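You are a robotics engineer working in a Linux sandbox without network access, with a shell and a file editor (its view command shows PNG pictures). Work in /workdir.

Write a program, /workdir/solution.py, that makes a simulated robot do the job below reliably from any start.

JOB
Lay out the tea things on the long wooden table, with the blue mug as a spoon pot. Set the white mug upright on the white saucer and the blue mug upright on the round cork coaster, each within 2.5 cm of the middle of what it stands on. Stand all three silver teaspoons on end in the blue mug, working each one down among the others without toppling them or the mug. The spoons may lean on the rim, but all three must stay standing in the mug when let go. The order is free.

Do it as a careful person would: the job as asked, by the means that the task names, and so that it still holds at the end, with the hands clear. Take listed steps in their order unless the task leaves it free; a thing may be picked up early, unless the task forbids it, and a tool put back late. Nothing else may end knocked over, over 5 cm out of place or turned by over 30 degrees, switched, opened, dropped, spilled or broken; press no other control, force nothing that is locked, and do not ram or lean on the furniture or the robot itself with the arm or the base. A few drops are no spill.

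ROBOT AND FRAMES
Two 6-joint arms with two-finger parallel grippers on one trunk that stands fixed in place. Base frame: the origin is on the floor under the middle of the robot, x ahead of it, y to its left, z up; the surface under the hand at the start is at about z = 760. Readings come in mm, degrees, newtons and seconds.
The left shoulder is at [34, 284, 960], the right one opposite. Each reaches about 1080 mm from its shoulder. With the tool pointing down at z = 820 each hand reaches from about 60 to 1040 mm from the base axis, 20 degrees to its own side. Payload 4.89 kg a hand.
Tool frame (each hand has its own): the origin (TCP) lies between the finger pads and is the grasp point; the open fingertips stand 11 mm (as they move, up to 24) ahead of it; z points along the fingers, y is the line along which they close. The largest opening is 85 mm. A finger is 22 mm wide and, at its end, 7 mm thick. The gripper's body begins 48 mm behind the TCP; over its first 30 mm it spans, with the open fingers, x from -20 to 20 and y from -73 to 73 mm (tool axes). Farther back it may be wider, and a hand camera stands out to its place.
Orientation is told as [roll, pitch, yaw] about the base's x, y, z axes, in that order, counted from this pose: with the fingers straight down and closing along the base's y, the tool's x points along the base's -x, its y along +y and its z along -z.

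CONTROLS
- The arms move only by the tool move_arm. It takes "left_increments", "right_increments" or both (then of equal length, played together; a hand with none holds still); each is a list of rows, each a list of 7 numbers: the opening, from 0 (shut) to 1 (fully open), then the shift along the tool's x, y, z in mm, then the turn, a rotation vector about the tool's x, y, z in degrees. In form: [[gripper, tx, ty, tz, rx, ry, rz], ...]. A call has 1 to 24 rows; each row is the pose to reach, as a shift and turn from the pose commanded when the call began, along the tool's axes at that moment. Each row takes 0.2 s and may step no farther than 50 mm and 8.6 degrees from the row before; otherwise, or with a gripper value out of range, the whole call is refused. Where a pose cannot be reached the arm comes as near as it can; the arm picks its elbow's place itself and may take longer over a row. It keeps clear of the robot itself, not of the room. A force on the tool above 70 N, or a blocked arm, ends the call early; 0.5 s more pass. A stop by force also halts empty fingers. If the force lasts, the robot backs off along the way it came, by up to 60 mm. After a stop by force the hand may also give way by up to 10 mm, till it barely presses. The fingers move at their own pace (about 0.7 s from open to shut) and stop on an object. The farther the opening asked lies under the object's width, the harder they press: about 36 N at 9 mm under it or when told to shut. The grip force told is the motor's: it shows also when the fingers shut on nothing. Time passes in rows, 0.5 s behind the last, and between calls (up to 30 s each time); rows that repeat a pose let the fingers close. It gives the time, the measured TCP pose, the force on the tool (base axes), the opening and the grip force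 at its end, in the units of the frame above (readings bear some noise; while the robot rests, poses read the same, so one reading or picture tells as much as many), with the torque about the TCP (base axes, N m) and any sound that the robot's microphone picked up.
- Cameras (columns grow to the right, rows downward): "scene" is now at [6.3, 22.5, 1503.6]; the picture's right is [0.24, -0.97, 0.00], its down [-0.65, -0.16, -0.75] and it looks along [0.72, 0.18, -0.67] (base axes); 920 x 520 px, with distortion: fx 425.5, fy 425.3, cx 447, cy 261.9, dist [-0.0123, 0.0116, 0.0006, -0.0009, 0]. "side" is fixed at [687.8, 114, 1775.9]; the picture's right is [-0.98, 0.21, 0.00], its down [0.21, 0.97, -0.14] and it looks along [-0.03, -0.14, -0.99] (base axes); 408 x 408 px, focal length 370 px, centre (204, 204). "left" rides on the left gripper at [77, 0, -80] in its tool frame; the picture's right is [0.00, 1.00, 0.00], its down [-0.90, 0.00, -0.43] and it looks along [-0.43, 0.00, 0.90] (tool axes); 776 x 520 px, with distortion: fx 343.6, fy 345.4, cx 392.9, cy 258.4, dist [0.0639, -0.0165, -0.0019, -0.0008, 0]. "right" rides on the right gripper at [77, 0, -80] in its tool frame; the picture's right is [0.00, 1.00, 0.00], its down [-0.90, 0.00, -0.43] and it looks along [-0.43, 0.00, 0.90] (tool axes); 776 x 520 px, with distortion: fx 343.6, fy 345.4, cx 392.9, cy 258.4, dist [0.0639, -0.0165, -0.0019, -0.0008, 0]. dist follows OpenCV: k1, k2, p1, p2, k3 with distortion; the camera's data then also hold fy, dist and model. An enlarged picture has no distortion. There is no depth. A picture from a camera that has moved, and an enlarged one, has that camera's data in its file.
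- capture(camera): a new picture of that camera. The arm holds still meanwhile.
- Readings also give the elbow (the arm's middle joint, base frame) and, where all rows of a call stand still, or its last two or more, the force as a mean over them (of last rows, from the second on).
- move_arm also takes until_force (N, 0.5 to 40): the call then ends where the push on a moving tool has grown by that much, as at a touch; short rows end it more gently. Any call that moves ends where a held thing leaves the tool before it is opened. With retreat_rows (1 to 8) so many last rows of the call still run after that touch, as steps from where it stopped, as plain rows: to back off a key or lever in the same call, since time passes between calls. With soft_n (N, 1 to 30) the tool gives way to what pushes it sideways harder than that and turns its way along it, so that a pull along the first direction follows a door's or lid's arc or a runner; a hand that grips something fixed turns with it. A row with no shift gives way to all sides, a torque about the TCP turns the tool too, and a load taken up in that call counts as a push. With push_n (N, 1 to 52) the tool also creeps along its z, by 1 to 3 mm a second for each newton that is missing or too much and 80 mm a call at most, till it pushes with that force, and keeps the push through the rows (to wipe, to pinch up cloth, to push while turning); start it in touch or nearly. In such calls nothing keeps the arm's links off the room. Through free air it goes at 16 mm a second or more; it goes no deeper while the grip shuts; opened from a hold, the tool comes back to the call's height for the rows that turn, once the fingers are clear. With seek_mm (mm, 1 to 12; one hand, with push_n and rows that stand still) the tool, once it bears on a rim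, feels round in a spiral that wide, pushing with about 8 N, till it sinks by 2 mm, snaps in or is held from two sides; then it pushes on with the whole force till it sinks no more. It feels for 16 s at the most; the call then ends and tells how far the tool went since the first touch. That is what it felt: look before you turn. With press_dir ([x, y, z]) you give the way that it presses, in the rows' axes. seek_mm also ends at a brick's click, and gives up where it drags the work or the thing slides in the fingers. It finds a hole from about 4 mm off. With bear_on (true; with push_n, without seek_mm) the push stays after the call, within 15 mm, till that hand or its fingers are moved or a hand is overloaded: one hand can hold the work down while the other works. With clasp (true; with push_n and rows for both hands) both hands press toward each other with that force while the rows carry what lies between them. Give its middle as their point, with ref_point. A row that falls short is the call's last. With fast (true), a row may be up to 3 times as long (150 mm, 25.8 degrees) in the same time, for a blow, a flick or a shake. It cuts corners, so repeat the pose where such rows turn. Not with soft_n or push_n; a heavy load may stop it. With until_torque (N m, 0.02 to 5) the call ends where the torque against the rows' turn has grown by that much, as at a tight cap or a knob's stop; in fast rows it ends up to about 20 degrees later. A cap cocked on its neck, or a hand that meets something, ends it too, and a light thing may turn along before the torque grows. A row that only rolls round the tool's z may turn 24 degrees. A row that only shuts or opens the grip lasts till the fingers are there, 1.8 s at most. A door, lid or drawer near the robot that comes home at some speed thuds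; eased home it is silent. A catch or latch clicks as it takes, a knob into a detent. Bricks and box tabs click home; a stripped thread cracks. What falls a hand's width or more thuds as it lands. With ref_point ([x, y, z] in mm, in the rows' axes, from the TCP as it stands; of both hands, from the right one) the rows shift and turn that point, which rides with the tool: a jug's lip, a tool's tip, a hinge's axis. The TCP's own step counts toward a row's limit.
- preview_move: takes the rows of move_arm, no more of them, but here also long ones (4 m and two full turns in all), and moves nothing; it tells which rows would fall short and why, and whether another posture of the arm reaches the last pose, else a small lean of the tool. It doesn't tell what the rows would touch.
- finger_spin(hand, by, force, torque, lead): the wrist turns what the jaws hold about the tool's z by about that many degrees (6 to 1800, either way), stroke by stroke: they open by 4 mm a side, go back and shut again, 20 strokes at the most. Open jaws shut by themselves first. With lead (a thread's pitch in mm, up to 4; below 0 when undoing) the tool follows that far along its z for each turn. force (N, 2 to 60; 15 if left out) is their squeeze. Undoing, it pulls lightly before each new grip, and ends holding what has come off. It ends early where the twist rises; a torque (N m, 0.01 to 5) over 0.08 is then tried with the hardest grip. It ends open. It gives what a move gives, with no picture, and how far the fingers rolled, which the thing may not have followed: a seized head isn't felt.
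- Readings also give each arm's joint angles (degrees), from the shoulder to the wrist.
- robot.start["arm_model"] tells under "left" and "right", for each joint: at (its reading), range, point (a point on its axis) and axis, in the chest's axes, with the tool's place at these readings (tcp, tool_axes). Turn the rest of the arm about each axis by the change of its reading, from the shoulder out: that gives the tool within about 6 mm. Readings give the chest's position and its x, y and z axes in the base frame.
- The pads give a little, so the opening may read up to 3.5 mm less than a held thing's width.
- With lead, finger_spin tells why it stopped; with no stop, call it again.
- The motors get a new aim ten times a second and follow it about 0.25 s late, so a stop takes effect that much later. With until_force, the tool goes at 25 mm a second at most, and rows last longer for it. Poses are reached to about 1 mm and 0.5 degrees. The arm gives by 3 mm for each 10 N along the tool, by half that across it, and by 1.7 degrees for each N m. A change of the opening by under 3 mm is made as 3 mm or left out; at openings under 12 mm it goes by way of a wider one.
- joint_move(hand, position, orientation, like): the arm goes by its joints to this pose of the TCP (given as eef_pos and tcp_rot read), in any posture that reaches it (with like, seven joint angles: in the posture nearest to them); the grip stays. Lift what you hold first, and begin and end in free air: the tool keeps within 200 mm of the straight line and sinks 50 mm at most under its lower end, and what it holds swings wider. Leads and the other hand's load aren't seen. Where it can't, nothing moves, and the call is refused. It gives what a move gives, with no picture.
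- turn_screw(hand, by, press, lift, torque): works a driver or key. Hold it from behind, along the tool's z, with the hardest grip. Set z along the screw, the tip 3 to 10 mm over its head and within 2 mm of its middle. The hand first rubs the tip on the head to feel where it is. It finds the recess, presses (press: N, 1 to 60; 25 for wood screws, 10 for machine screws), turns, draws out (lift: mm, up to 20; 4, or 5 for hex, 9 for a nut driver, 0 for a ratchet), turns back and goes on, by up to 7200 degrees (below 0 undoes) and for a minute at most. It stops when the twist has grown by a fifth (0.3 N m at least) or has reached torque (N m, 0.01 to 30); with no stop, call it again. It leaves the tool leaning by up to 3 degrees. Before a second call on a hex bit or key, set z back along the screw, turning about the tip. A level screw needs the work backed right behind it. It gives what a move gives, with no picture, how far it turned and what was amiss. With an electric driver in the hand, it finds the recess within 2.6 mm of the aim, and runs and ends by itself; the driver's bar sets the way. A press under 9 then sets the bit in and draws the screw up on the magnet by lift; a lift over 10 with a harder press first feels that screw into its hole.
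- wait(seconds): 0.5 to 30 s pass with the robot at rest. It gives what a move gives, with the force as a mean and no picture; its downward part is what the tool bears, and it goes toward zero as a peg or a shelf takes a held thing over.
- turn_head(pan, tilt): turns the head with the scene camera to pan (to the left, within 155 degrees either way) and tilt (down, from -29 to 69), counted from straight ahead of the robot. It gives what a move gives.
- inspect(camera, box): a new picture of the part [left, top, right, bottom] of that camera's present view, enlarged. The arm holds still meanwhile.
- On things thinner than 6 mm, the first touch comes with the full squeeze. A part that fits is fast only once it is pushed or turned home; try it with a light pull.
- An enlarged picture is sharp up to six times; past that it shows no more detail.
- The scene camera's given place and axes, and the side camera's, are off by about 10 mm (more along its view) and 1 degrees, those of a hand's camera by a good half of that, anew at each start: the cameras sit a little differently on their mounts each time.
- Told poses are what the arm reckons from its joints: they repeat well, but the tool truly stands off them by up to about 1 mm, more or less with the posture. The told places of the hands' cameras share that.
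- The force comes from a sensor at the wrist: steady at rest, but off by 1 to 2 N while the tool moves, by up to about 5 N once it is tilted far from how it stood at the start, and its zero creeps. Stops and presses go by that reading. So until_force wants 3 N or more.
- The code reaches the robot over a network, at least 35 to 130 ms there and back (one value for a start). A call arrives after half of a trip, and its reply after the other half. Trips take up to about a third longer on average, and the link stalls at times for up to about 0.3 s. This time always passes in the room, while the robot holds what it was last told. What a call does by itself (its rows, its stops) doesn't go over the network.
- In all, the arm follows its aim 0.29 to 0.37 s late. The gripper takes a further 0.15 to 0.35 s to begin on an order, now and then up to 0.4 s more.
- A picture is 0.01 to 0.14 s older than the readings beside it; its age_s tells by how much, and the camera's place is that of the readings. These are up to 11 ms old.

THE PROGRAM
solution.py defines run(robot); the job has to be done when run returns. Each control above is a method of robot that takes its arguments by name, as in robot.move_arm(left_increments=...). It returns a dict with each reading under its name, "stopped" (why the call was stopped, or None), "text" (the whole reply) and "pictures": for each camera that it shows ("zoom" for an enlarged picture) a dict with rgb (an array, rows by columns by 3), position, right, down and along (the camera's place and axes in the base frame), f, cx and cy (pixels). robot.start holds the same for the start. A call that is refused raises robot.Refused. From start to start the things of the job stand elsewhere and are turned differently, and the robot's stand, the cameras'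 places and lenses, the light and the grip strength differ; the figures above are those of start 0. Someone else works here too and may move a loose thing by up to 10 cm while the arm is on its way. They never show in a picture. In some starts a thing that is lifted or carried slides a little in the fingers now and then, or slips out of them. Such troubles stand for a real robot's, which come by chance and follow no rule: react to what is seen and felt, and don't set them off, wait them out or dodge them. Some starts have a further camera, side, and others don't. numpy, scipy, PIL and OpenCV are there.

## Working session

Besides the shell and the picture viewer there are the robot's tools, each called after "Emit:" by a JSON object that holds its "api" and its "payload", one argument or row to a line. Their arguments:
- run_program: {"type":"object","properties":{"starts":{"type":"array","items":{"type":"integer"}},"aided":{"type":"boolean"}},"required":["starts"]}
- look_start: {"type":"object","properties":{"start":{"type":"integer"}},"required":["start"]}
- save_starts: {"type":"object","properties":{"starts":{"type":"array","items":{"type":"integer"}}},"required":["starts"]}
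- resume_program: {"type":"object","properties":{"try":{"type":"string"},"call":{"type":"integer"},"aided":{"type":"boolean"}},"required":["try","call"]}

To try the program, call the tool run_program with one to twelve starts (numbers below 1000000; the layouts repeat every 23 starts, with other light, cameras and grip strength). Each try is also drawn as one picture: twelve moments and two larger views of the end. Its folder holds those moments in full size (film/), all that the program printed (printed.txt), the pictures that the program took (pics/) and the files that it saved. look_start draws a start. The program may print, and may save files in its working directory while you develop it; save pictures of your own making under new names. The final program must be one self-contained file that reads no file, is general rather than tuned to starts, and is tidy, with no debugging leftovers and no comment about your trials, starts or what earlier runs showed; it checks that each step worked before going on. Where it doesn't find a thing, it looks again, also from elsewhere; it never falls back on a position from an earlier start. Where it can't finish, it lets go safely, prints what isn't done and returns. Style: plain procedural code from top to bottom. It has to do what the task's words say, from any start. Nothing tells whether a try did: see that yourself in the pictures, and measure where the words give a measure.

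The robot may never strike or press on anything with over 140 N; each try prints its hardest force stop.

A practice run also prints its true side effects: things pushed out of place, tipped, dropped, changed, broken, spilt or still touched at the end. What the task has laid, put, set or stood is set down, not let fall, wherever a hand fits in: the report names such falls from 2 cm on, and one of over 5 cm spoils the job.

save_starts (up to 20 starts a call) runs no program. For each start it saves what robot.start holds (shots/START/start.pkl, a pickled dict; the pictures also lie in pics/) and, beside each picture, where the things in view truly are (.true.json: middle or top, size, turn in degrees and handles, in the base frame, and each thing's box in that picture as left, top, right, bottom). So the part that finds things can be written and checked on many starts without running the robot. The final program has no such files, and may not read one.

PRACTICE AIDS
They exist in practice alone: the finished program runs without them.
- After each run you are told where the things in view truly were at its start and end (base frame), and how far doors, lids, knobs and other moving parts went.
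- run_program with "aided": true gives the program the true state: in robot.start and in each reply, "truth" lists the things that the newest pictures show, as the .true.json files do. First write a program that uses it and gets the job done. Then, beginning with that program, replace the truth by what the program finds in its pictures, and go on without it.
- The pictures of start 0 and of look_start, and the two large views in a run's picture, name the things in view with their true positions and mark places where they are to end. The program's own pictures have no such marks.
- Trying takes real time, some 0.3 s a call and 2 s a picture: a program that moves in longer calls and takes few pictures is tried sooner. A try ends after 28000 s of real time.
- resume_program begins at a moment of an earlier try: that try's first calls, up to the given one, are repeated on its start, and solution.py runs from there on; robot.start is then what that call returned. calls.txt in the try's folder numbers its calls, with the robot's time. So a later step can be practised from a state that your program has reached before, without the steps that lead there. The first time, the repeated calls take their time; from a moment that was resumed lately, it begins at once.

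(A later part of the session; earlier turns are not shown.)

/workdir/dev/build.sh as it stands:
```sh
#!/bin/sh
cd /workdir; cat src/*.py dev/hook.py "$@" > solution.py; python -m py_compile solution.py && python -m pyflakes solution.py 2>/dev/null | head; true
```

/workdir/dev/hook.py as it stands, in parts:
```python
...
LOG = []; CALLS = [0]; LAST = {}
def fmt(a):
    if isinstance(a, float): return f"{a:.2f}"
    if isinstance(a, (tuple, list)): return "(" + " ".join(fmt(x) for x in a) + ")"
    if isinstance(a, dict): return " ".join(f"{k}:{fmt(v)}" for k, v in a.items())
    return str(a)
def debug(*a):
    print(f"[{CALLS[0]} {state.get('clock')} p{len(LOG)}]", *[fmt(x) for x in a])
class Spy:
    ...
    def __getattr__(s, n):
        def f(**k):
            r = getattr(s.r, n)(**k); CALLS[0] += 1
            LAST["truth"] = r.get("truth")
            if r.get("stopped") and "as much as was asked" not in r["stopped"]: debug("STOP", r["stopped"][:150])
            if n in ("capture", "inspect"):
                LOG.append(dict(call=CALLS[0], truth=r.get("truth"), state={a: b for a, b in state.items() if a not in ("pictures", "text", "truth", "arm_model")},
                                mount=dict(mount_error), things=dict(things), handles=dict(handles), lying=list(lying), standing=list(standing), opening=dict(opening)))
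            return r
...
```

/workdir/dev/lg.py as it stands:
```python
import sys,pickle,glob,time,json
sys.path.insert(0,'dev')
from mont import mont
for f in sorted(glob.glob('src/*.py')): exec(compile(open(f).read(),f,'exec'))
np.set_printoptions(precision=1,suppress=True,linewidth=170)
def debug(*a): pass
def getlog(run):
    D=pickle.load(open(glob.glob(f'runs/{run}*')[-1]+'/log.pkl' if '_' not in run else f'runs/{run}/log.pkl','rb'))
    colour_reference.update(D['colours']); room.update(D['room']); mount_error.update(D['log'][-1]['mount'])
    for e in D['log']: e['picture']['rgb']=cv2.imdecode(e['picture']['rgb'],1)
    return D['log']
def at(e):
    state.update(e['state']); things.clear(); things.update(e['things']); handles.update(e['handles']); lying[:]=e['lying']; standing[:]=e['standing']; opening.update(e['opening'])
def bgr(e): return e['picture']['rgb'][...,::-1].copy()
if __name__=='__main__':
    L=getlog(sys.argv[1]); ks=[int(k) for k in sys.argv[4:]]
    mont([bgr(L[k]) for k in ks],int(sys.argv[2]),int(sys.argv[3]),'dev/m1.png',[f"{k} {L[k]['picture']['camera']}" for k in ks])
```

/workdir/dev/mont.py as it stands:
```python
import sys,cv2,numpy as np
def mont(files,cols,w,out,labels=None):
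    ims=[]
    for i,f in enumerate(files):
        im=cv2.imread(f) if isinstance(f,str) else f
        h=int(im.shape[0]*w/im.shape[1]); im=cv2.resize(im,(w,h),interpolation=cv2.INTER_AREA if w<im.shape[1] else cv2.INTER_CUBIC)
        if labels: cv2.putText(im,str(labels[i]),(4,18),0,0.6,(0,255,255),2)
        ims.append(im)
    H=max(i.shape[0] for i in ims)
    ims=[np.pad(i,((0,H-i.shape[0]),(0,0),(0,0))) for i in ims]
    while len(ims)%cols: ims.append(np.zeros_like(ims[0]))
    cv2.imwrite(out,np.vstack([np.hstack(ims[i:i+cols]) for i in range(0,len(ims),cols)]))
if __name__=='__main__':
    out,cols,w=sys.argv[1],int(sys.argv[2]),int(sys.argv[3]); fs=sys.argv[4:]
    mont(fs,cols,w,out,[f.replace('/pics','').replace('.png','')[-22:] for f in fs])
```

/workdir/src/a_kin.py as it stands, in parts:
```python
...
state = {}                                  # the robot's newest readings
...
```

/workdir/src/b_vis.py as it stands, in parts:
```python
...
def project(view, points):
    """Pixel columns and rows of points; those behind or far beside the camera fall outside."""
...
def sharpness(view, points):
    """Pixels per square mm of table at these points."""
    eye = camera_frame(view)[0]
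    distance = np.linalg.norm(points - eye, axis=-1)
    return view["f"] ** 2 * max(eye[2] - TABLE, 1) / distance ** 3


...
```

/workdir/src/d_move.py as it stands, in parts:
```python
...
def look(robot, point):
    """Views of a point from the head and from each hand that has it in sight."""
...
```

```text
truly, at the start (base frame, mm): mug middle [512.0, -23.0, 807.0], turned -120.0 degrees; saucer top [700.0, -165.0, 766.0], turned -90.0 degrees; mug middle [871.0, -137.0, 807.0], turned 110.0 degrees; coaster top [864.0, 48.0, 766.0], turned 9.0 degrees; teaspoon middle [890.0, 272.0, 767.0], turned -90.0 degrees; mug top [877.0, -154.0, 767.0], turned 110.0 degrees; teaspoon middle [656.0, 167.0, 767.0], turned 15.0 degrees; teaspoon middle [782.0, 294.0, 767.0], turned -177.0 degrees; kettle lid middle [810.0, -346.0, 975.0], turned to -0.0 degrees (shut 0.0, open 82.0); lid middle [540.0, -290.0, 970.0], turned -80.0 degrees; kettle middle [810.0, -374.0, 874.0], turned -90.0 degrees; kettle switch middle [713.0, -398.0, 798.0], turned to 0.0 degrees (shut 0.0, open 14.0); water bottle middle [540.0, -290.0, 866.0], turned -80.0 degrees; saucer middle [700.0, -165.0, 770.0], turned -90.0 degrees; kettle base middle [810.0, -342.0, 771.0], turned -90.0 degrees; grey remote power key middle [589.0, 318.0, 783.0], slid to -0.0 (shut 0.0, open 1.0)
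truly, at the end (base frame, mm): mug middle [700.0, -179.0, 814.0], turned -117.0 degrees; saucer top [700.0, -165.0, 766.0], turned -90.0 degrees; mug middle [855.0, 67.0, 813.0], turned 111.0 degrees; coaster top [864.0, 48.0, 766.0], turned 9.0 degrees; teaspoon middle [877.0, 64.0, 836.0], turned -159.0 degrees; mug top [861.0, 50.0, 773.0], turned 111.0 degrees; teaspoon middle [887.0, 50.0, 840.0], turned -138.0 degrees; teaspoon middle [795.0, 244.0, 768.0], turned -148.0 degrees; air conditioner switch rocker middle [350.0, -565.0, 1103.0], turned to 7.0 degrees (shut -7.0, open 7.0); lid middle [540.0, -290.0, 970.0], turned -80.0 degrees; water bottle middle [540.0, -290.0, 866.0], turned -80.0 degrees; kettle base plug middle [580.0, -568.0, 930.0], turned 180.0 degrees; room thermometer middle [306.0, 400.0, 802.0], turned -90.0 degrees; grey remote timer key middle [550.0, 316.0, 783.0], slid to -0.0 (shut 0.0, open 1.0); grey remote turbo key middle [551.0, 299.0, 783.0], slid to -0.0 (shut 0.0, open 1.0); grey remote light key middle [552.0, 281.0, 783.0], slid to -0.0 (shut 0.0, open 1.0)
truly, parts that move: kettle lid turns from 0 (shut) to 82 (open) degrees: -0 at the start, -0 to -0 on the way, -0 at the end; kettle switch turns from 0 (shut) to 14 (open) degrees: 0 at the start, 0 to 0 on the way, 0 at the end; grey remote power key slides from 0 (shut) to 1 (open) mm: -0 at the start, -0 to -0 on the way, -0 at the end; grey remote timer key slides from 0 (shut) to 1 (open) mm: -0 at the start, -0 to -0 on the way, -0 at the end; grey remote turbo key slides from 0 (shut) to 1 (open) mm: -0 at the start, -0 to -0 on the way, -0 at the end; air conditioner switch rocker turns from -7 (shut) to 7 (open) degrees: 7 at the start, 7 to 7 on the way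, 7 at the end; grey remote light key slides from 0 (shut) to 1 (open) mm: -0 at the start, -0 to -0 on the way, -0 at the end; grey remote minus key slides from 0 (shut) to 1 (open) mm: -0 at the start, -0 to -0 on the way, -0 at the end
.74 0.62
[118 236.3 p49] spoon [665.7 141.6 760. ] -7.30 0.73 0.57
[118 236.3 p49] spoon [782.2 293.4 760. ] -176.80 0.66 0.57
[118 236.3 p49] spoon [ 722.8 -199.9  760. ] 40.50 0.29 0.13
[118 236.3 p49] things blue mug:[861.1  49.8 766. ] white mug:[ 707.2 -162.3  766. ] saucer:[ 699.8 -164.9  760. ] coaster:[863.7  48.  760. ] blue mug:111.00 white mug:-117.00
[118 236.3 p49] plan spoon left -1.00 4.02 [  8.2  11.2 993.5  11.3  12.7   9.4   9.7   6.7   7.5  -3.8]
[123 270.0 p52] hover [ 0.3 -0.   0. ] 0.50 0.81
[127 279.2 p52] gripped -0.60 3.20
[132 290.7 p54] locate blue mug [860.8  50.2 766. ] 1.33 1.00
[136 301.9 p54] inserted -3.09 3.20 (-0.20 -1.40 2.00)
[140 306.9 p56] plan spoon left -1.00 5.80 [ 5.9  9.2  4.4  8.1 17.5 23.8 19.2 79.5  2.5 12.3]
[145 315.0 p59] hover [ 0.3 -0.3  0. ] 0.00 0.81
[149 324.3 p59] gripped -1.00 8.50
[153 331.9 p61] locate blue mug [861.4  51.3 766. ] 1.34 1.08
[157 343.1 p61] inserted -2.56 8.50 (-0.60 -2.20 1.60)
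[162 347.9 p64] plan spoon left 1.00 7.83 [  7.    8.3  -0.1   6.3  16.   27.  -21.9 -53.6   4.8 -13.1]
[167 357.1 p67] hover [-0.3 -0.3  0. ] 0.00 0.84
[171 366.6 p67] gripped -0.90 8.50
[172 366.6 p67] STOP stopped in row 4 (left hand): the held thing left the tool; the commanded pose is now the measured one
[172 367.8 p67] SETBACK stopped in row 4 (left hand): the held thing left the tool; the commanded pose is now the measured one
[204 423.7 p81] survey saucer [ 699.8 -164.8  760. ] 0.94
[204 423.7 p81] survey coaster [863.7  48.2 760. ] 0.74
[204 423.7 p81] spoon [795.1 245.1 760. ] -151.70 0.65 0.29
[204 423.7 p81] spoon [ 722.6 -200.5  760. ] 39.50 0.28 0.13
[204 423.7 p81] spoon [ 696.  -120.9  760. ] 1.30 0.28 0.07
[204 423.7 p81] spoon [ 702.6 -202.2  760. ] 6.30 0.27 0.14
[204 423.7 p81] things blue mug:[861.   50.1 766. ] white mug:[ 707.3 -162.3  766. ] saucer:[ 699.8 -164.8  760. ] coaster:[863.7  48.2 760. ] blue mug:111.00 white mug:-117.00
[232 490.1 p95] survey saucer [ 699.7 -164.8  760. ] 0.94
[232 490.1 p95] survey coaster [863.6  48.2 760. ] 0.74
[232 490.1 p95] spoon [794.8 244.9 760. ] -151.50 0.66 0.29
[232 490.1 p95] spoon [ 744.1 -183.1  760. ] 79.50 0.28 0.11
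[232 490.1 p95] spoon [ 722.5 -199.9  760. ] 39.90 0.28 0.13
[232 490.1 p95] spoon [ 749.6 -126.3  760. ] 153.20 0.27 0.07
[232 490.1 p95] things blue mug:[861.   50.1 766. ] white mug:[ 707.2 -162.3  766. ] saucer:[ 699.7 -164.8  760. ] coaster:[863.6  48.2 760. ] blue mug:111.00 white mug:-117.00
[232 490.1 p95] end 812.67

start 4: the program ran to its end; ended at 473 s after 237 calls; force stops 0; side effects: spoon on the floor; picture: runs/008_start4/film.png
truly, at the start (base frame, mm): mug middle [453.0, 69.0, 807.0], turned -120.0 degrees; saucer top [700.0, -165.0, 766.0], turned -90.0 degrees; mug middle [878.0, -143.0, 807.0], turned 110.0 degrees; coaster top [872.0, 105.0, 766.0], turned -13.0 degrees; teaspoon middle [870.0, 263.0, 767.0], turned -124.0 degrees; mug top [884.0, -160.0, 767.0], turned 110.0 degrees; teaspoon middle [717.0, 210.0, 767.0], turned -79.0 degrees; teaspoon middle [780.0, 272.0, 767.0], turned -90.0 degrees; kettle lid middle [810.0, -346.0, 975.0], turned to -0.0 degrees (shut 0.0, open 82.0); lid middle [540.0, -290.0, 970.0], turned -80.0 degrees; kettle middle [810.0, -374.0, 874.0], turned -90.0 degrees; water bottle middle [540.0, -290.0, 866.0], turned -80.0 degrees; kettle switch middle [713.0, -398.0, 798.0], turned to 0.0 degrees (shut 0.0, open 14.0); saucer middle [700.0, -165.0, 770.0], turned -90.0 degrees; kettle base middle [810.0, -342.0, 771.0], turned -90.0 degrees; tumbler middle [540.0, -160.0, 806.0], turned -90.0 degrees
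truly, at the end (base frame, mm): mug middle [693.0, -179.0, 814.0], turned -115.0 degrees; saucer top [700.0, -165.0, 766.0], turned -90.0 degrees; mug middle [882.0, 121.0, 813.0], turned 51.0 degrees; coaster top [872.0, 105.0, 766.0], turned -13.0 degrees; teaspoon middle [891.0, 100.0, 836.0], turned 129.0 degrees; mug top [871.0, 107.0, 773.0], turned 51.0 degrees; teaspoon middle [991.0, -262.0, 8.0], turned -35.0 degrees; teaspoon middle [883.0, 83.0, 840.0], turned 121.0 degrees; air conditioner switch rocker middle [350.0, -565.0, 1103.0], turned to 7.0 degrees (shut -7.0, open 7.0); lid middle [540.0, -290.0, 970.0], turned -80.0 degrees; water bottle middle [540.0, -290.0, 866.0], turned -80.0 degrees; kettle base plug middle [580.0, -568.0, 930.0], turned 180.0 degrees; room thermometer middle [306.0, 400.0, 802.0], turned -90.0 degrees; grey remote timer key middle [550.0, 316.0, 783.0], slid to -0.0 (shut 0.0, open 1.0); grey remote turbo key middle [551.0, 299.0, 783.0], slid to -0.0 (shut 0.0, open 1.0); grey remote light key middle [552.0, 281.0, 783.0], slid to -0.0 (shut 0.0, open 1.0)
truly, parts that move: kettle lid turns from 0 (shut) to 82 (open) degrees: -0 at the start, -0 to -0 on the way, -0 at the end; kettle switch turns from 0 (shut) to 14 (open) degrees: 0 at the start, 0 to 0 on the way, 0 at the end; grey remote timer key slides from 0 (shut) to 1 (open) mm: -0 at the start, -0 to -0 on the way, -0 at the end; grey remote turbo key slides from 0 (shut) to 1 (open) mm: -0 at the start, -0 to -0 on the way, -0 at the end; grey remote light key slides from 0 (shut) to 1 (open) mm: -0 at the start, -0 to -0 on the way, -0 at the end; air conditioner switch rocker turns from -7 (shut) to 7 (open) degrees: 7 at the start, 7 to 7 on the way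, 7 at the end; grey remote minus key slides from 0 (shut) to 1 (open) mm: -0 at the start, -0 to -0 on the way, -0 at the end; grey remote plus key slides from 0 (shut) to 1 (open) mm: -0 at the start, -0 to -0 on the way, -0 at the end
 760. ] white mug:-114.00 blue mug:78.00
[99 186.7 p43] plan blue mug left 2.00 (9.92 9.47 65.09 20.00) 49.84
[104 217.6 p46] locate blue mug [886.2  93.3 766. ] 1.32 1.95
[107 223.3 p46] pinched 6.50
[111 226.2 p49] locate coaster [872.2 106.1 760. ] 0.87 1.82
[113 230.1 p49] set down 0.56 6.50
[118 233.4 p52] locate blue mug [872.  107.2 766. ] 1.42 2.12
[118 233.4 p52] plan spoon left 1.00 3.35 [  9.3  13.  993.5  11.1  11.2   0.1 -62.7 -62.6   9.5   0. ]
[123 244.7 p54] hover [-1.5  0.3  0. ] 0.30 0.56
[127 252.9 p54] gripped -0.20 8.30
[132 263.5 p56] locate blue mug [871.5 107.6 766. ] 1.27 2.00
[136 273.5 p56] inserted 1.76 8.30 (1.40 4.10 -3.30)
[141 278.2 p59] plan spoon left 1.00 5.28 [  5.7   8.8   5.2   8.8  17.6  21.9 -58.6  -0.3   2.   11.5]
[146 287.6 p61] hover [-1.3  0.3  0. ] 0.30 0.72
[150 295.9 p61] gripped -0.20 8.60
[152 297.4 p61] STOP stopped in row 24 (left hand): the held thing left the tool; the commanded pose is now the measured one
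[152 303.5 p61] SETBACK stopped in row 24 (left hand): the held thing left the tool; the commanded pose is now the measured one
[183 355.3 p75] survey saucer [ 700.4 -164.7  760. ] 0.93
[183 355.3 p75] survey coaster [872.9 106.7 760. ] 0.72
[183 355.3 p75] spoon [870.8 264.6 760. ] -123.50 0.72 0.60
[183 355.3 p75] spoon [ 724.4 -132.1  760. ] 156.10 0.28 0.10
[183 355.3 p75] spoon [ 662.7 -156.1  760. ] 67.60 0.27 0.10
[183 355.3 p75] spoon [ 695.7 -126.7  760. ] 14.20 0.27 0.10
[183 355.3 p75] things blue mug:[872.  108.3 766. ] white mug:[ 701.4 -161.5  766. ] saucer:[ 700.4 -164.7  760. ] coaster:[872.9 106.7 760. ] white mug:-114.00 blue mug:51.00
[183 355.3 p75] plan spoon left 1.00 5.12 [  6.    8.8   4.5   9.1  17.1  20.1 -59.1  -1.1   2.4  10.3]
[188 388.0 p78] hover [-0.6  0.6  0. ] -0.30 0.69
[192 397.1 p78] gripped -0.30 8.60
[198 406.1 p81] locate blue mug [871.2 107.6 766. ] 1.14 2.00
[202 416.5 p81] inserted 0.17 8.60 (1.30 3.40 -3.20)
[237 473.0 p98] survey saucer [ 700.7 -164.8  760. ] 0.92
[237 473.0 p98] survey coaster [873.  106.9 760. ] 0.72
[237 473.0 p98] spoon [ 724.7 -131.4  760. ] 155.60 0.27 0.10
[237 473.0 p98] spoon [ 695.8 -126.9  760. ] 13.90 0.27 0.11
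[237 473.0 p98] spoon [ 661.8 -155.8  760. ] 68.70 0.27 0.10
[237 473.0 p98] spoon [782.5   0.4 760. ] 93.30 0.27 0.19
[237 473.0 p98] things blue mug:[871.9 108.5 766. ] white mug:[ 701.5 -161.4  766. ] saucer:[ 700.7 -164.8  760. ] coaster:[873.  106.9 760. ] white mug:-114.00 blue mug:51.00
[237 473.0 p98] end 768.07

start 5: the program ran to its end; ended at 428 s after 215 calls; force stops 0; side effects: none; picture: runs/008_start5/film.png
truly, at the start (base frame, mm): mug middle [556.0, -45.0, 807.0], turned -120.0 degrees; saucer top [750.0, -215.0, 766.0], turned -90.0 degrees; mug middle [926.0, -184.0, 807.0], turned 110.0 degrees; coaster top [940.0, -4.0, 766.0], turned 164.0 degrees; teaspoon middle [940.0, 222.0, 767.0], turned -90.0 degrees; mug top [932.0, -201.0, 767.0], turned 110.0 degrees; teaspoon middle [630.0, 60.0, 767.0], turned -4.0 degrees; teaspoon middle [791.0, 266.0, 767.0], turned 160.0 degrees; lid middle [590.0, -340.0, 970.0], turned -80.0 degrees; water bottle middle [590.0, -340.0, 866.0], turned -80.0 degrees; kettle lid middle [860.0, -396.0, 975.0], turned to -0.0 degrees (shut 0.0, open 82.0); tumbler middle [590.0, -210.0, 806.0], turned -90.0 degrees; saucer middle [750.0, -215.0, 770.0], turned -90.0 degrees; grey remote light key middle [601.0, 231.0, 783.0], slid to -0.0 (shut 0.0, open 1.0); kettle middle [860.0, -424.0, 874.0], turned -90.0 degrees; grey remote turbo key middle [601.0, 249.0, 783.0], slid to -0.0 (shut 0.0, open 1.0)
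truly, at the end (base frame, mm): mug middle [746.0, -229.0, 814.0], turned -106.0 degrees; saucer top [750.0, -215.0, 766.0], turned -90.0 degrees; mug middle [921.0, -10.0, 813.0], turned -167.0 degrees; coaster top [940.0, -4.0, 766.0], turned 164.0 degrees; teaspoon middle [932.0, -14.0, 831.0], turned 82.0 degrees; mug top [939.0, -6.0, 773.0], turned -167.0 degrees; teaspoon middle [963.0, -17.0, 840.0], turned 145.0 degrees; teaspoon middle [933.0, -29.0, 837.0], turned 105.0 degrees; air conditioner switch rocker middle [400.0, -615.0, 1103.0], turned to 7.0 degrees (shut -7.0, open 7.0); lid middle [590.0, -340.0, 970.0], turned -80.0 degrees; water bottle middle [590.0, -340.0, 866.0], turned -80.0 degrees; room thermometer middle [356.0, 350.0, 802.0], turned -90.0 degrees; kettle base plug middle [630.0, -618.0, 930.0], turned 180.0 degrees
truly, parts that move: kettle lid turns from 0 (shut) to 82 (open) degrees: -0 at the start, -0 to -0 on the way, -0 at the end; grey remote light key slides from 0 (shut) to 1 (open) mm: -0 at the start, -0 to -0 on the way, -0 at the end; grey remote turbo key slides from 0 (shut) to 1 (open) mm: -0 at the start, -0 to -0 on the way, -0 at the end; kettle switch turns from 0 (shut) to 14 (open) degrees: 0 at the start, 0 to 0 on the way, 0 at the end; air conditioner switch rocker turns from -7 (shut) to 7 (open) degrees: 7 at the start, 7 to 7 on the way, 7 at the end; grey remote minus key slides from 0 (shut) to 1 (open) mm: -0 at the start, -0 to -0 on the way, -0 at the end; grey remote timer key slides from 0 (shut) to 1 (open) mm: -0 at the start, -0 to -0 on the way, -0 at the end; grey remote plus key slides from 0 (shut) to 1 (open) mm: -0 at the start, -0 to -0 on the way, -0 at the end
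7.88 39.86 20.00) -167.13
[58 123.4 p26] locate blue mug [ 932.2 -200.6  760. ] 1.14 2.26
[61 129.4 p26] pinched 7.20
[66 136.0 p29] locate coaster [939.9  -4.  760. ] 0.89 1.64
[68 140.2 p29] set down 0.53 7.20
[73 143.6 p32] locate blue mug [938.8  -5.5 766. ] 1.36 2.64
[73 143.6 p32] plan spoon left 1.00 3.26 [  8.4  10.7 993.5  12.3  12.7   3.9 -26.2 -25.8   7.2   1.6]
[79 161.8 p34] hover [-1.6  0.1  0. ] 0.00 0.85
[83 170.1 p34] gripped -0.70 8.80
[88 181.1 p36] locate blue mug [939.5  -4.7 766. ] 1.29 1.74
[92 191.6 p36] inserted -0.60 8.40 (0.80 -0.80 -0.50)
[97 196.3 p39] plan spoon left -1.00 6.38 [  4.8   8.2   4.9   9.2  19.1  22.9 -38.4 -92.1  -0.4 -13.1]
[103 207.1 p42] hover [ 0.1 -0.6  0. ] 0.00 0.83
[107 215.9 p42] gripped -0.90 0.00
[107 215.9 p42] SETBACK None
[139 269.5 p56] survey saucer [ 751.1 -215.   760. ] 0.95
[139 269.5 p56] survey coaster [940.7  -3.7 760. ] 0.68
[139 269.5 p56] spoon [939.8 222.3 760. ] -90.00 0.74 0.60
[139 269.5 p56] spoon [803.1 165.1 760. ] 156.00 0.71 0.53
[139 269.5 p56] spoon [ 760.2 -174.5  760. ] -178.70 0.28 0.09
[139 269.5 p56] spoon [ 713.9 -221.5  760. ] 95.20 0.28 0.12
[139 269.5 p56] things blue mug:[939.5  -5.  766. ] white mug:[ 751.6 -211.   766. ] saucer:[ 751.1 -215.   760. ] coaster:[940.7  -3.7 760. ] blue mug:-165.00 white mug:-105.00
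[139 269.5 p56] plan spoon left -1.00 6.42 [  4.7   8.2   4.8   9.3  19.1  22.7 -38.  -92.1  -0.5 -13. ]
[144 304.5 p59] hover [-0.1 -0.3  0. ] -0.80 0.74
[148 313.0 p59] gripped -0.70 3.20
[152 319.7 p61] locate blue mug [939.   -5.4 766. ] 1.30 2.00
[156 330.4 p61] inserted -2.07 3.20 (0.40 -0.90 -1.00)
[161 335.2 p64] plan spoon left 1.00 8.20 [   2.     8.5    1.6    9.3   23.8   29.2  -75.7 -154.9   -5.4  -20.1]
[166 342.2 p67] hover [-0.3  0.3  0. ] 0.30 0.51
[170 350.7 p67] gripped -0.90 8.80
[176 362.4 p70] locate blue mug [939.1  -5.1 766. ] 1.16 2.00
[180 373.0 p70] inserted -2.26 8.40 (0.60 -1.50 0.70)
[215 428.2 p87] survey saucer [ 751. -215.  760.] 0.95
[215 428.2 p87] survey coaster [940.6  -3.7 760. ] 0.68
[215 428.2 p87] spoon [ 759.8 -171.   760. ] 179.10 0.28 0.09
[215 428.2 p87] spoon [ 713.6 -221.9  760. ] 95.70 0.28 0.12
[215 428.2 p87] spoon [ 729.2 -185.   760. ] 39.60 0.27 0.12
[215 428.2 p87] spoon [834.  -51.5 760. ] 93.70 0.27 0.19
[215 428.2 p87] things blue mug:[939.1  -5.1 766. ] white mug:[ 751.6 -211.   766. ] saucer:[ 751. -215.  760.] coaster:[940.6  -3.7 760. ] blue mug:-168.00 white mug:-105.00
[215 428.2 p87] end 736.46

start 6: the program ran to its end; ended at 420 s after 214 calls; force stops 0; side effects: none; picture: runs/008_start6/film.png
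truly, at the start (base frame, mm): mug middle [595.0, -111.0, 807.0], turned -120.0 degrees; saucer top [750.0, -265.0, 766.0], turned -90.0 degrees; mug middle [910.0, -239.0, 807.0], turned 110.0 degrees; coaster top [946.0, -20.0, 766.0], turned -115.0 degrees; teaspoon middle [935.0, 245.0, 767.0], turned -53.0 degrees; mug top [916.0, -256.0, 767.0], turned 110.0 degrees; teaspoon middle [630.0, 10.0, 767.0], turned -4.0 degrees; teaspoon middle [796.0, 217.0, 767.0], turned 136.0 degrees; lid middle [590.0, -390.0, 970.0], turned -80.0 degrees; water bottle middle [590.0, -390.0, 866.0], turned -80.0 degrees; grey remote turbo key middle [601.0, 199.0, 783.0], slid to -0.0 (shut 0.0, open 1.0); grey remote light key middle [601.0, 181.0, 783.0], slid to -0.0 (shut 0.0, open 1.0); grey remote timer key middle [600.0, 216.0, 783.0], slid to -0.0 (shut 0.0, open 1.0); grey remote swing key middle [620.0, 200.0, 783.0], slid to -0.0 (shut 0.0, open 1.0); grey remote minus key middle [620.0, 182.0, 783.0], slid to -0.0 (shut 0.0, open 1.0); grey remote fan key middle [619.0, 217.0, 783.0], slid to -0.0 (shut 0.0, open 1.0)
truly, at the end (base frame, mm): mug middle [745.0, -280.0, 814.0], turned -106.0 degrees; saucer top [750.0, -265.0, 766.0], turned -90.0 degrees; mug middle [926.0, -23.0, 813.0], turned -179.0 degrees; coaster top [946.0, -20.0, 766.0], turned -115.0 degrees; teaspoon middle [920.0, -31.0, 838.0], turned 74.0 degrees; mug top [944.0, -22.0, 773.0], turned -179.0 degrees; teaspoon middle [968.0, -35.0, 840.0], turned 150.0 degrees; teaspoon middle [947.0, -43.0, 836.0], turned 120.0 degrees; lid middle [590.0, -390.0, 970.0], turned -80.0 degrees; air conditioner switch rocker middle [400.0, -665.0, 1103.0], turned to 7.0 degrees (shut -7.0, open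 7.0); water bottle middle [590.0, -390.0, 866.0], turned -80.0 degrees; room thermometer middle [356.0, 300.0, 802.0], turned -90.0 degrees
truly, parts that move: grey remote turbo key slides from 0 (shut) to 1 (open) mm: -0 at the start, -0 to -0 on the way, -0 at the end; grey remote light key slides from 0 (shut) to 1 (open) mm: -0 at the start, -0 to -0 on the way, -0 at the end; grey remote timer key slides from 0 (shut) to 1 (open) mm: -0 at the start, -0 to -0 on the way, -0 at the end; grey remote swing key slides from 0 (shut) to 1 (open) mm: -0 at the start, -0 to -0 on the way, -0 at the end; grey remote minus key slides from 0 (shut) to 1 (open) mm: -0 at the start, -0 to -0 on the way, -0 at the end; grey remote fan key slides from 0 (shut) to 1 (open) mm: -0 at the start, -0 to -0 on the way, -0 at the end; kettle lid turns from 0 (shut) to 82 (open) degrees: -0 at the start, -0 to -0 on the way, -0 at the end; kettle switch turns from 0 (shut) to 14 (open) degrees: 0 at the start, 0 to 0 on the way, 0 at the end
.74 0.64
[73 147.5 p31] spoon [936.7 245.7 760. ] -53.30 0.71 0.61
[73 147.5 p31] spoon [797.4 217.9 760. ] 136.70 0.68 0.56
[73 147.5 p31] spoon [ 833.5 -101.7  760. ] 93.30 0.27 0.18
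[73 147.5 p31] things white mug:[ 575.3 -154.5  760. ] blue mug:[ 916.1 -255.8  760. ] saucer:[ 750.1 -265.   760. ] coaster:[947.3 -19.5 760. ] blue mug:111.00 white mug:-120.00
[73 147.5 p31] plan white mug right 2.83 (10.02 9.60 51.33 15.54) -103.38
[78 181.0 p34] locate white mug [ 574.8 -154.5  760. ] 1.24 2.54
[81 186.9 p34] pinched 5.60
[85 191.6 p37] locate saucer [ 749.6 -265.1  760. ] 0.97 2.20
[87 197.8 p37] set down 1.12 5.60
[92 201.3 p40] locate white mug [ 749.3 -261.7  766. ] 1.26 2.77
[92 201.3 p40] plan blue mug right 4.55 (9.21 7.00 38.83 20.00) -179.83
[98 215.8 p43] locate blue mug [ 915.9 -255.9  760. ] 1.08 1.47
[101 221.8 p43] pinched 7.60
[106 228.5 p46] locate coaster [945.8 -19.9 760. ] 0.79 1.60
[108 232.8 p46] set down 0.23 7.60
[113 236.2 p49] locate blue mug [943.8 -22.4 766. ] 1.38 2.38
[113 236.2 p49] plan spoon left 1.00 3.30 [  8.3  11.1 993.5  12.4  12.8   3.9 -28.5 -28.3   7.    1.6]
[120 254.5 p52] hover [-0.  -0.6  0. ] -0.30 0.87
[124 262.9 p52] gripped 0.10 8.80
[129 273.9 p54] locate blue mug [944.2 -22.  766. ] 1.37 1.78
[133 284.4 p54] inserted 0.02 8.80 (-0.10 -0.20 1.50)
[138 289.1 p57] plan spoon left 1.00 6.07 [  5.3   8.6   4.4   9.1  18.3  22.5 -36.6 -95.5   1.  -12.2]
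[143 297.1 p60] hover [ 0.  -0.7  0. ] -0.30 0.80
[147 305.7 p60] gripped 0.20 8.80
[152 312.1 p63] locate blue mug [944.  -21.8 766. ] 1.23 1.74
[156 322.8 p63] inserted -0.54 8.40 (-0.40 0.40 1.20)
[161 327.9 p66] plan spoon left -1.00 8.26 [   2.9    6.9    1.4    8.6   22.5   30.3  -75.1 -155.2   -2.9  -19.5]
[166 334.4 p69] hover [-0.8 -0.2  0. ] 0.00 0.81
[170 342.9 p69] gripped 0.10 7.60
[175 353.8 p71] locate blue mug [944.  -22.1 766. ] 1.16 2.00
[179 363.9 p71] inserted 2.77 3.20 (-0.50 0.10 1.70)
[214 420.1 p88] survey saucer [ 750.1 -265.1  760. ] 0.95
[214 420.1 p88] survey coaster [946.4 -19.8 760. ] 0.70
[214 420.1 p88] spoon [ 702.7 -282.4  760. ] 95.10 0.29 0.08
[214 420.1 p88] spoon [ 767.5 -222.7  760. ] 170.00 0.28 0.09
[214 420.1 p88] spoon [ 728.  -235.9  760. ] 40.10 0.28 0.13
[214 420.1 p88] spoon [ 766.  -300.5  760. ] 28.10 0.27 0.13
[214 420.1 p88] things blue mug:[944.6 -22.  766. ] white mug:[ 750.  -261.7  766. ] saucer:[ 750.1 -265.1  760. ] coaster:[946.4 -19.8 760. ] blue mug:-180.00 white mug:-105.00
[214 420.1 p88] end 746.29

start 7: the program ran to its end; ended at 404 s after 209 calls; force stops 0; side effects: none; picture: runs/008_start7/film.png
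truly, at the start (base frame, mm): mug middle [539.0, -46.0, 807.0], turned -120.0 degrees; saucer top [700.0, -215.0, 766.0], turned -90.0 degrees; mug middle [860.0, -127.0, 807.0], turned 110.0 degrees; coaster top [850.0, 22.0, 766.0], turned -90.0 degrees; teaspoon middle [868.0, 172.0, 767.0], turned 49.0 degrees; mug top [866.0, -144.0, 767.0], turned 110.0 degrees; teaspoon middle [683.0, 107.0, 767.0], turned 23.0 degrees; teaspoon middle [721.0, 298.0, 767.0], turned -59.0 degrees; lid middle [540.0, -340.0, 970.0], turned -80.0 degrees; water bottle middle [540.0, -340.0, 866.0], turned -80.0 degrees; grey remote light key middle [551.0, 231.0, 783.0], slid to -0.0 (shut 0.0, open 1.0); grey remote minus key middle [570.0, 232.0, 783.0], slid to -0.0 (shut 0.0, open 1.0); grey remote turbo key middle [551.0, 249.0, 783.0], slid to -0.0 (shut 0.0, open 1.0); tumbler middle [540.0, -210.0, 806.0], turned -90.0 degrees; grey remote plus key middle [590.0, 233.0, 783.0], slid to -0.0 (shut 0.0, open 1.0); grey remote swing key middle [570.0, 250.0, 783.0], slid to -0.0 (shut 0.0, open 1.0)
truly, at the end (base frame, mm): mug middle [695.0, -231.0, 814.0], turned -114.0 degrees; saucer top [700.0, -215.0, 766.0], turned -90.0 degrees; mug middle [859.0, 37.0, 813.0], turned 61.0 degrees; coaster top [850.0, 22.0, 766.0], turned -90.0 degrees; teaspoon middle [876.0, 23.0, 839.0], turned 156.0 degrees; mug top [851.0, 21.0, 773.0], turned 61.0 degrees; teaspoon middle [864.0, -3.0, 840.0], turned 99.0 degrees; teaspoon middle [849.0, 2.0, 836.0], turned 107.0 degrees; lid middle [540.0, -340.0, 970.0], turned -80.0 degrees; air conditioner switch rocker middle [350.0, -615.0, 1103.0], turned to 7.0 degrees (shut -7.0, open 7.0); water bottle middle [540.0, -340.0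, 866.0], turned -80.0 degrees; room thermometer middle [306.0, 350.0, 802.0], turned -90.0 degrees; kettle base plug middle [580.0, -618.0, 930.0], turned 180.0 degrees
truly, parts that move: grey remote light key slides from 0 (shut) to 1 (open) mm: -0 at the start, -0 to -0 on the way, -0 at the end; grey remote minus key slides from 0 (shut) to 1 (open) mm: -0 at the start, -0 to -0 on the way, -0 at the end; grey remote turbo key slides from 0 (shut) to 1 (open) mm: -0 at the start, -0 to -0 on the way, -0 at the end; grey remote plus key slides from 0 (shut) to 1 (open) mm: -0 at the start, -0 to -0 on the way, -0 at the end; grey remote swing key slides from 0 (shut) to 1 (open) mm: -0 at the start, -0 to -0 on the way, -0 at the end; kettle lid turns from 0 (shut) to 82 (open) degrees: -0 at the start, -0 to -0 on the way, -0 at the end; kettle switch turns from 0 (shut) to 14 (open) degrees: 0 at the start, 0 to 0 on the way, 0 at the end; air conditioner switch rocker turns from -7 (shut) to 7 (open) degrees: 7 at the start, 7 to 7 on the way, 7 at the end
1.9 p25] SETBACK stopped in row 6 (right hand): the force on the tool changed by as much as was asked; the commanded pose now lies on the row's line, as far along as the tool got
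[90 174.6 p39] survey saucer [ 702.1 -217.   760. ] 0.93
[90 174.6 p39] survey coaster [851.5  22.3 760. ] 0.75
[90 174.6 p39] spoon [866.3 173.4 760. ] 50.30 0.65 0.45
[90 174.6 p39] spoon [682.  106.3 760. ] 24.50 0.61 0.44
[90 174.6 p39] spoon [717.  300.1 760. ] -58.80 0.59 0.41
[90 174.6 p39] spoon [ 663.3 -210.3  760. ] 76.70 0.27 0.09
[90 174.6 p39] things blue mug:[ 872.3 -227.7  760. ] white mug:[ 704.1 -215.4  766. ] saucer:[ 702.1 -217.   760. ] coaster:[851.5  22.3 760. ] blue mug:114.00 white mug:-111.00
[90 174.6 p39] plan blue mug right 2.80 (9.62 8.74 40.98 20.00) 57.93
[95 206.5 p42] locate blue mug [ 870.1 -226.7  760. ] 1.20 1.83
[98 212.5 p42] pinched 6.80
[102 216.8 p45] locate coaster [851.4  22.3 760. ] 0.73 1.78
[104 221.1 p45] set down 0.56 6.80
[109 224.8 p48] locate blue mug [852.5  21.2 766. ] 1.17 2.84
[109 224.8 p48] plan spoon left -1.00 3.59 [  8.7  11.3 993.5  10.6  11.7   8.7 -63.7 -62.1   9.1   3.3]
[115 236.4 p51] hover [1.8 0.3 0. ] -0.50 0.75
[119 245.2 p51] gripped 0.40 8.80
[124 254.2 p53] locate blue mug [852.1  20.2 766. ] 1.24 2.00
[128 264.6 p53] inserted -0.54 8.30 (-0.80 -1.40 0.50)
[132 269.5 p55] plan spoon left 1.00 6.07 [   5.3    8.5    4.8    9.    18.2   22.3  -72.4 -126.9    1.   -12.1]
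[137 276.8 p58] hover [3.  0.4 0. ] 0.30 0.67
[141 285.4 p58] gripped 0.50 8.80
[147 298.2 p61] locate blue mug [852.4  20.6 766. ] 1.11 2.00
[151 308.7 p61] inserted 0.87 8.30 (-0.50 -1.50 0.40)
[156 313.5 p64] plan spoon left 1.00 8.72 [  7.8  10.7   0.5   5.3  14.7  28.3 -29.7   2.5   7.   12.6]
[161 320.7 p67] hover [-1.7 -0.2  0. ] 0.30 0.67
[165 329.4 p67] gripped 0.50 8.80
[170 338.7 p69] locate blue mug [852.   20.3 766. ] 1.14 2.00
[174 349.1 p69] inserted 1.83 8.30 (-0.40 -0.60 0.50)
[209 403.7 p86] survey saucer [ 702.2 -217.   760. ] 0.93
[209 403.7 p86] survey coaster [851.1  22.1 760. ] 0.60
[209 403.7 p86] spoon [ 672.3 -195.   760. ] 51.80 0.27 0.14
[209 403.7 p86] spoon [ 714.5 -262.5  760. ] 24.20 0.27 0.10
[209 403.7 p86] spoon [ 708.  -174.5  760. ] -7.20 0.27 0.08
[209 403.7 p86] spoon [ 735.3 -193.6  760. ] 129.30 0.27 0.15
[209 403.7 p86] things blue mug:[851.6  21.2 766. ] white mug:[ 704.1 -215.5  766. ] saucer:[ 702.2 -217.   760. ] coaster:[851.1  22.1 760. ] blue mug:60.00 white mug:-111.00
[209 403.7 p86] end 699.33

start 8: the program ran to its end; ended at 405 s after 206 calls; force stops 0; side effects: none; picture: runs/008_start8/film.png
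truly, at the start (base frame, mm): mug middle [706.0, 117.0, 807.0], turned 60.0 degrees; saucer top [550.0, 265.0, 766.0], turned 90.0 degrees; mug middle [353.0, 255.0, 807.0], turned -70.0 degrees; coaster top [347.0, 31.0, 766.0], turned 68.0 degrees; teaspoon middle [358.0, -140.0, 767.0], turned -166.0 degrees; mug top [347.0, 272.0, 767.0], turned -70.0 degrees; teaspoon middle [599.0, -25.0, 767.0], turned 162.0 degrees; teaspoon middle [489.0, -257.0, 767.0], turned -28.0 degrees; lid middle [710.0, 390.0, 970.0], turned 100.0 degrees; kettle lid middle [439.0, 445.0, 975.0], turned to -0.0 degrees (shut 0.0, open 82.0); water bottle middle [710.0, 390.0, 866.0], turned 100.0 degrees; kettle base plug middle [670.0, 668.0, 930.0], turned 0.0 degrees; kettle middle [440.0, 473.0, 874.0], turned 90.0 degrees; kettle switch middle [537.0, 497.0, 798.0], turned to 0.0 degrees (shut 0.0, open 14.0); grey remote plus key middle [660.0, -183.0, 783.0], slid to -0.0 (shut 0.0, open 1.0); grey remote mode key middle [661.0, -201.0, 783.0], slid to -0.0 (shut 0.0, open 1.0)
truly, at the end (base frame, mm): mug middle [563.0, 276.0, 814.0], turned 51.0 degrees; saucer top [550.0, 265.0, 766.0], turned 90.0 degrees; mug middle [363.0, 24.0, 813.0], turned -15.0 degrees; coaster top [347.0, 31.0, 766.0], turned 68.0 degrees; teaspoon middle [356.0, 47.0, 837.0], turned -86.0 degrees; mug top [346.0, 28.0, 773.0], turned -15.0 degrees; teaspoon middle [319.0, 32.0, 839.0], turned -42.0 degrees; teaspoon middle [344.0, 54.0, 839.0], turned -89.0 degrees; kettle lid middle [439.0, 445.0, 975.0], turned to -0.0 degrees (shut 0.0, open 82.0); kettle middle [440.0, 473.0, 874.0], turned 90.0 degrees; lid middle [710.0, 390.0, 970.0], turned 100.0 degrees; kettle base middle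 [440.0, 442.0, 771.0], turned 90.0 degrees
truly, parts that move: kettle lid turns from 0 (shut) to 82 (open) degrees: -0 at the start, -0 to -0 on the way, -0 at the end; kettle switch turns from 0 (shut) to 14 (open) degrees: 0 at the start, 0 to 0 on the way, 0 at the end; grey remote plus key slides from 0 (shut) to 1 (open) mm: -0 at the start, -0 to -0 on the way, -0 at the end; grey remote mode key slides from 0 (shut) to 1 (open) mm: -0 at the start, -0 to -0 on the way, -0 at the end; grey remote power key slides from 0 (shut) to 1 (open) mm: -0 at the start, -0 to -0 on the way, -0 at the end; grey remote minus key slides from 0 (shut) to 1 (open) mm: -0 at the start, -0 to -0 on the way, -0 at the end; grey remote swing key slides from 0 (shut) to 1 (open) mm: -0 at the start, -0 to -0 on the way, -0 at the end; grey remote fan key slides from 0 (shut) to 1 (open) mm: -0 at the start, -0 to -0 on the way, -0 at the end
.89
[69 134.5 p31] spoon [ 358.8 -141.7  760. ] -165.20 0.74 0.62
[69 134.5 p31] spoon [ 490.2 -258.3  760. ] -27.50 0.72 0.59
[69 134.5 p31] spoon [599.7 -26.1 760. ] 162.00 0.67 0.56
[69 134.5 p31] spoon [471.2 100.9 760. ] -89.20 0.27 0.15
[69 134.5 p31] things white mug:[780.1 113.9 760. ] blue mug:[346.5 269.7 760. ] saucer:[549.8 263.8 760. ] coaster:[347.2  28.8 760. ] blue mug:-69.00 white mug:60.00
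[69 134.5 p31] plan white mug left 2.06 (9.74 9.10 50.76 20.34) 50.73
[74 165.4 p34] locate white mug [779.7 113.6 760. ] 1.06 2.44
[77 171.1 p34] pinched 6.80
[82 177.4 p37] locate saucer [550.1 263.7 760. ] 0.95 2.04
[84 182.5 p37] set down 0.06 6.50
[89 185.8 p40] locate white mug [551.3 260.6 766. ] 0.95 2.62
[89 185.8 p40] plan blue mug right 2.06 (10.09 9.65 65.47 20.00) -18.76
[94 198.4 p42] locate blue mug [349.7 275.2 760. ] 0.97 0.99
[97 204.2 p42] pinched 5.70
[101 209.0 p45] locate coaster [347.3  29.8 760. ] 0.65 1.69
[103 213.0 p45] set down -0.39 5.70
[108 216.3 p48] locate blue mug [346.4  26.  766. ] 0.60 2.17
[108 216.3 p48] plan spoon right -1.00 3.31 [  8.8  11.9 993.5  11.6  11.8   1.3  80.6  78.5   8.6   0.5]
[113 229.4 p50] hover [ 0.3 -1.1  0. ] 0.00 0.87
[117 237.3 p50] gripped 0.30 8.90
[122 246.3 p52] locate blue mug [346.1  26.7 766. ] 1.20 1.72
[126 256.5 p52] inserted -2.25 8.40 (0.30 -1.60 2.50)
[130 261.2 p54] plan spoon right 1.00 5.16 [  7.6  11.1   3.3   6.   14.6  27.7 129.8  18.1  10.2 -10.7]
[136 277.3 p57] hover [1.5 0.4 0. ] 0.00 0.86
[140 285.2 p57] gripped 0.40 8.90
[146 295.3 p60] locate blue mug [345.5  26.7 766. ] 1.37 1.59
[150 305.1 p60] inserted 2.63 8.90 (1.40 -1.70 4.90)
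[155 309.8 p63] plan spoon right -1.00 2.70 [  9.1  11.1   6.    4.8  12.2   5.1 149.8 229.5  11.6  -1.7]
[159 320.2 p65] hover [-2.9  2.5  0. ] -0.30 0.71
[163 328.1 p65] gripped 0.60 8.90
[168 339.8 p67] locate blue mug [345.9  26.4 766. ] 1.23 2.00
[172 350.1 p67] inserted -1.97 8.90 (1.10 -1.40 3.60)
[206 405.0 p83] survey saucer [549.7 263.8 760. ] 0.96
[206 405.0 p83] survey coaster [347.8  28.7 760. ] 0.67
[206 405.0 p83] spoon [592.4 274.  760. ] -86.70 0.28 0.12
[206 405.0 p83] spoon [471.  101.4 760. ] -89.80 0.27 0.16
[206 405.0 p83] spoon [556.  224.8 760. ] -172.40 0.27 0.08
[206 405.0 p83] spoon [527.  100.7 760. ] 89.10 0.27 0.15
[206 405.0 p83] things blue mug:[346.   26.6 766. ] white mug:[551.5 260.7 766. ] saucer:[549.7 263.8 760. ] coaster:[347.8  28.7 760. ] blue mug:-15.00 white mug:51.00
[206 405.0 p83] end 737.18
```

```bash
cd /workdir
python - <<'EOF'
s=open('dev/hook.py').read()
s=s.replace('''    print(f"[{CALLS[0]} {state.get('clock')} p{len(LOG)}]", *[fmt(x) for x in a])''','''    with open("debug.txt", "a") as out: print(f"[{CALLS[0]} {state.get('clock')} p{len(LOG)}]", *[fmt(x) for x in a], file=out)''')
s=s.replace('''            LAST["truth"] = r.get("truth")
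''','''            if n == "move_arm":
                h = "left" if "left_increments" in k else "right"
                with open("moves.txt", "a") as out: print(CALLS[0], r["clock"], h, len(k[h + "_increments"]), r[h + "_eef_pos"], r[h + "_tcp_rot"], "F", r[h + "_force"], "w", r[h + "_gripper_width"], r[h + "_grip_force"], (r["stopped"] or "")[:75], r.get("sound", ""), file=out)
                LAST["keys"] = list(r)
''')
open('dev/hook.py','w').write(s)
EOF
grep -h -B6 -A1 SETBACK runs/008_start7/printed.txt runs/008_start4/printed.txt | grep -v "spoon \[\|survey\|things" | cut -c1-130 | head -24; sed -n '149,154p' runs/008_start4/calls.txt;  sed -n '167,172p' runs/008_start1/calls.txt
python - <<'EOF'
__name__='x'
exec(open('dev/lg.py').read())
ims=[]
for run,c in (('008_start1',(870,58)),('008_start3',(795,244))):
    L=getlog(run); best=[]
    for e in L[-12:]:
        p=e['picture']; u,v=project(p,np.array([[*c,765.]]))
        if 80<u[0]<690 and 60<v[0]<300: best.append((-sharpness(p,np.array([*c,765.])),int(u[0]),int(v[0]),e))
    best.sort(key=lambda b:b[0])
    for _,u,v,e in best[:2]: ims.append(bgr(e)[v-60:v+60,u-80:u+80])
    print([(t['centre'],t['yaw'],t['tilt'],t['foot_top_z']) for t in best[0][3]['truth'] if t['name']=='teaspoon'])
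mont(ims,4,400,'dev/m1.png')
EOF
```

```text
[40 93.5 p16] pinched 6.00
[44 98.0 p19] locate saucer [ 701.3 -216.7  760. ] 0.73 2.19
[46 103.2 p19] set down 0.77 6.00
[51 106.7 p22] locate white mug [ 703.4 -215.6  766. ] 0.77 2.30
[51 106.7 p22] plan blue mug right 2.49 (9.82 9.29 43.45 20.00) 13.27
[57 118.7 p25] locate blue mug [ 867.2 -144.8  760. ] 0.98 2.70
[59 121.9 p25] SETBACK stopped in row 6 (right hand): the force on the tool changed by as much as was asked; the commanded pose no
--
[53 109.3 p23] locate white mug [ 700.6 -162.2  766. ] 1.21 2.54
[53 109.3 p23] plan blue mug left 4.34 (9.02 5.82 63.54 20.00) 68.47
[59 124.0 p26] locate blue mug [ 883.8 -159.4  760. ] 1.26 2.96
[62 129.8 p26] pinched 8.30
[66 134.0 p29] locate coaster [872.2 107.2 760. ] 0.28 1.84
[66 134.0 p29] locate coaster [872.2 107.2 760. ] 0.28 1.84
[66 134.0 p29] SETBACK None
--
[132 263.5 p56] locate blue mug [871.5 107.6 766. ] 1.27 2.00
[136 273.5 p56] inserted 1.76 8.30 (1.40 4.10 -3.30)
[141 278.2 p59] plan spoon left 1.00 5.28 [  5.7   8.8   5.2   8.8  17.6  21.9 -58.6  -0.3   2.   11.5]
[146 287.6 p61] hover [-1.3  0.3  0. ] 0.30 0.72
[150 295.9 p61] gripped -0.20 8.60
[152 297.4 p61] STOP stopped in row 24 (left hand): the held thing left the tool; the commanded pose is now the measured one
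[152 303.5 p61] SETBACK stopped in row 24 (left hand): the held thing left the tool; the commanded pose is now the measured one
149 294.3 s move_arm
150 295.9 s move_arm
151 297.4 s move_arm
152 303.5 s move_arm
153 304.9 s move_arm
154 310.0 s move_arm
167 346.7 s move_arm
168 348.5 s move_arm
169 350.0 s move_arm
170 356.0 s move_arm
171 357.5 s move_arm
172 361.8 s move_arm
[([870.0, 58.0, 768.0], -177.0, 176, [757.0, 779.0]), ([901.0, -47.0, 833.0], -175.0, 119, [768.0, 898.0]), ([904.0, -51.0, 832.0], 142.0, 124, [769.0, 894.0])]
[([877.0, 64.0, 836.0], -159.0, 66, [768.0, 903.0]), ([887.0, 50.0, 840.0], -138.0, 101, [769.0, 911.0]), ([795.0, 244.0, 768.0], -148.0, 176, [757.0, 779.0])]
```

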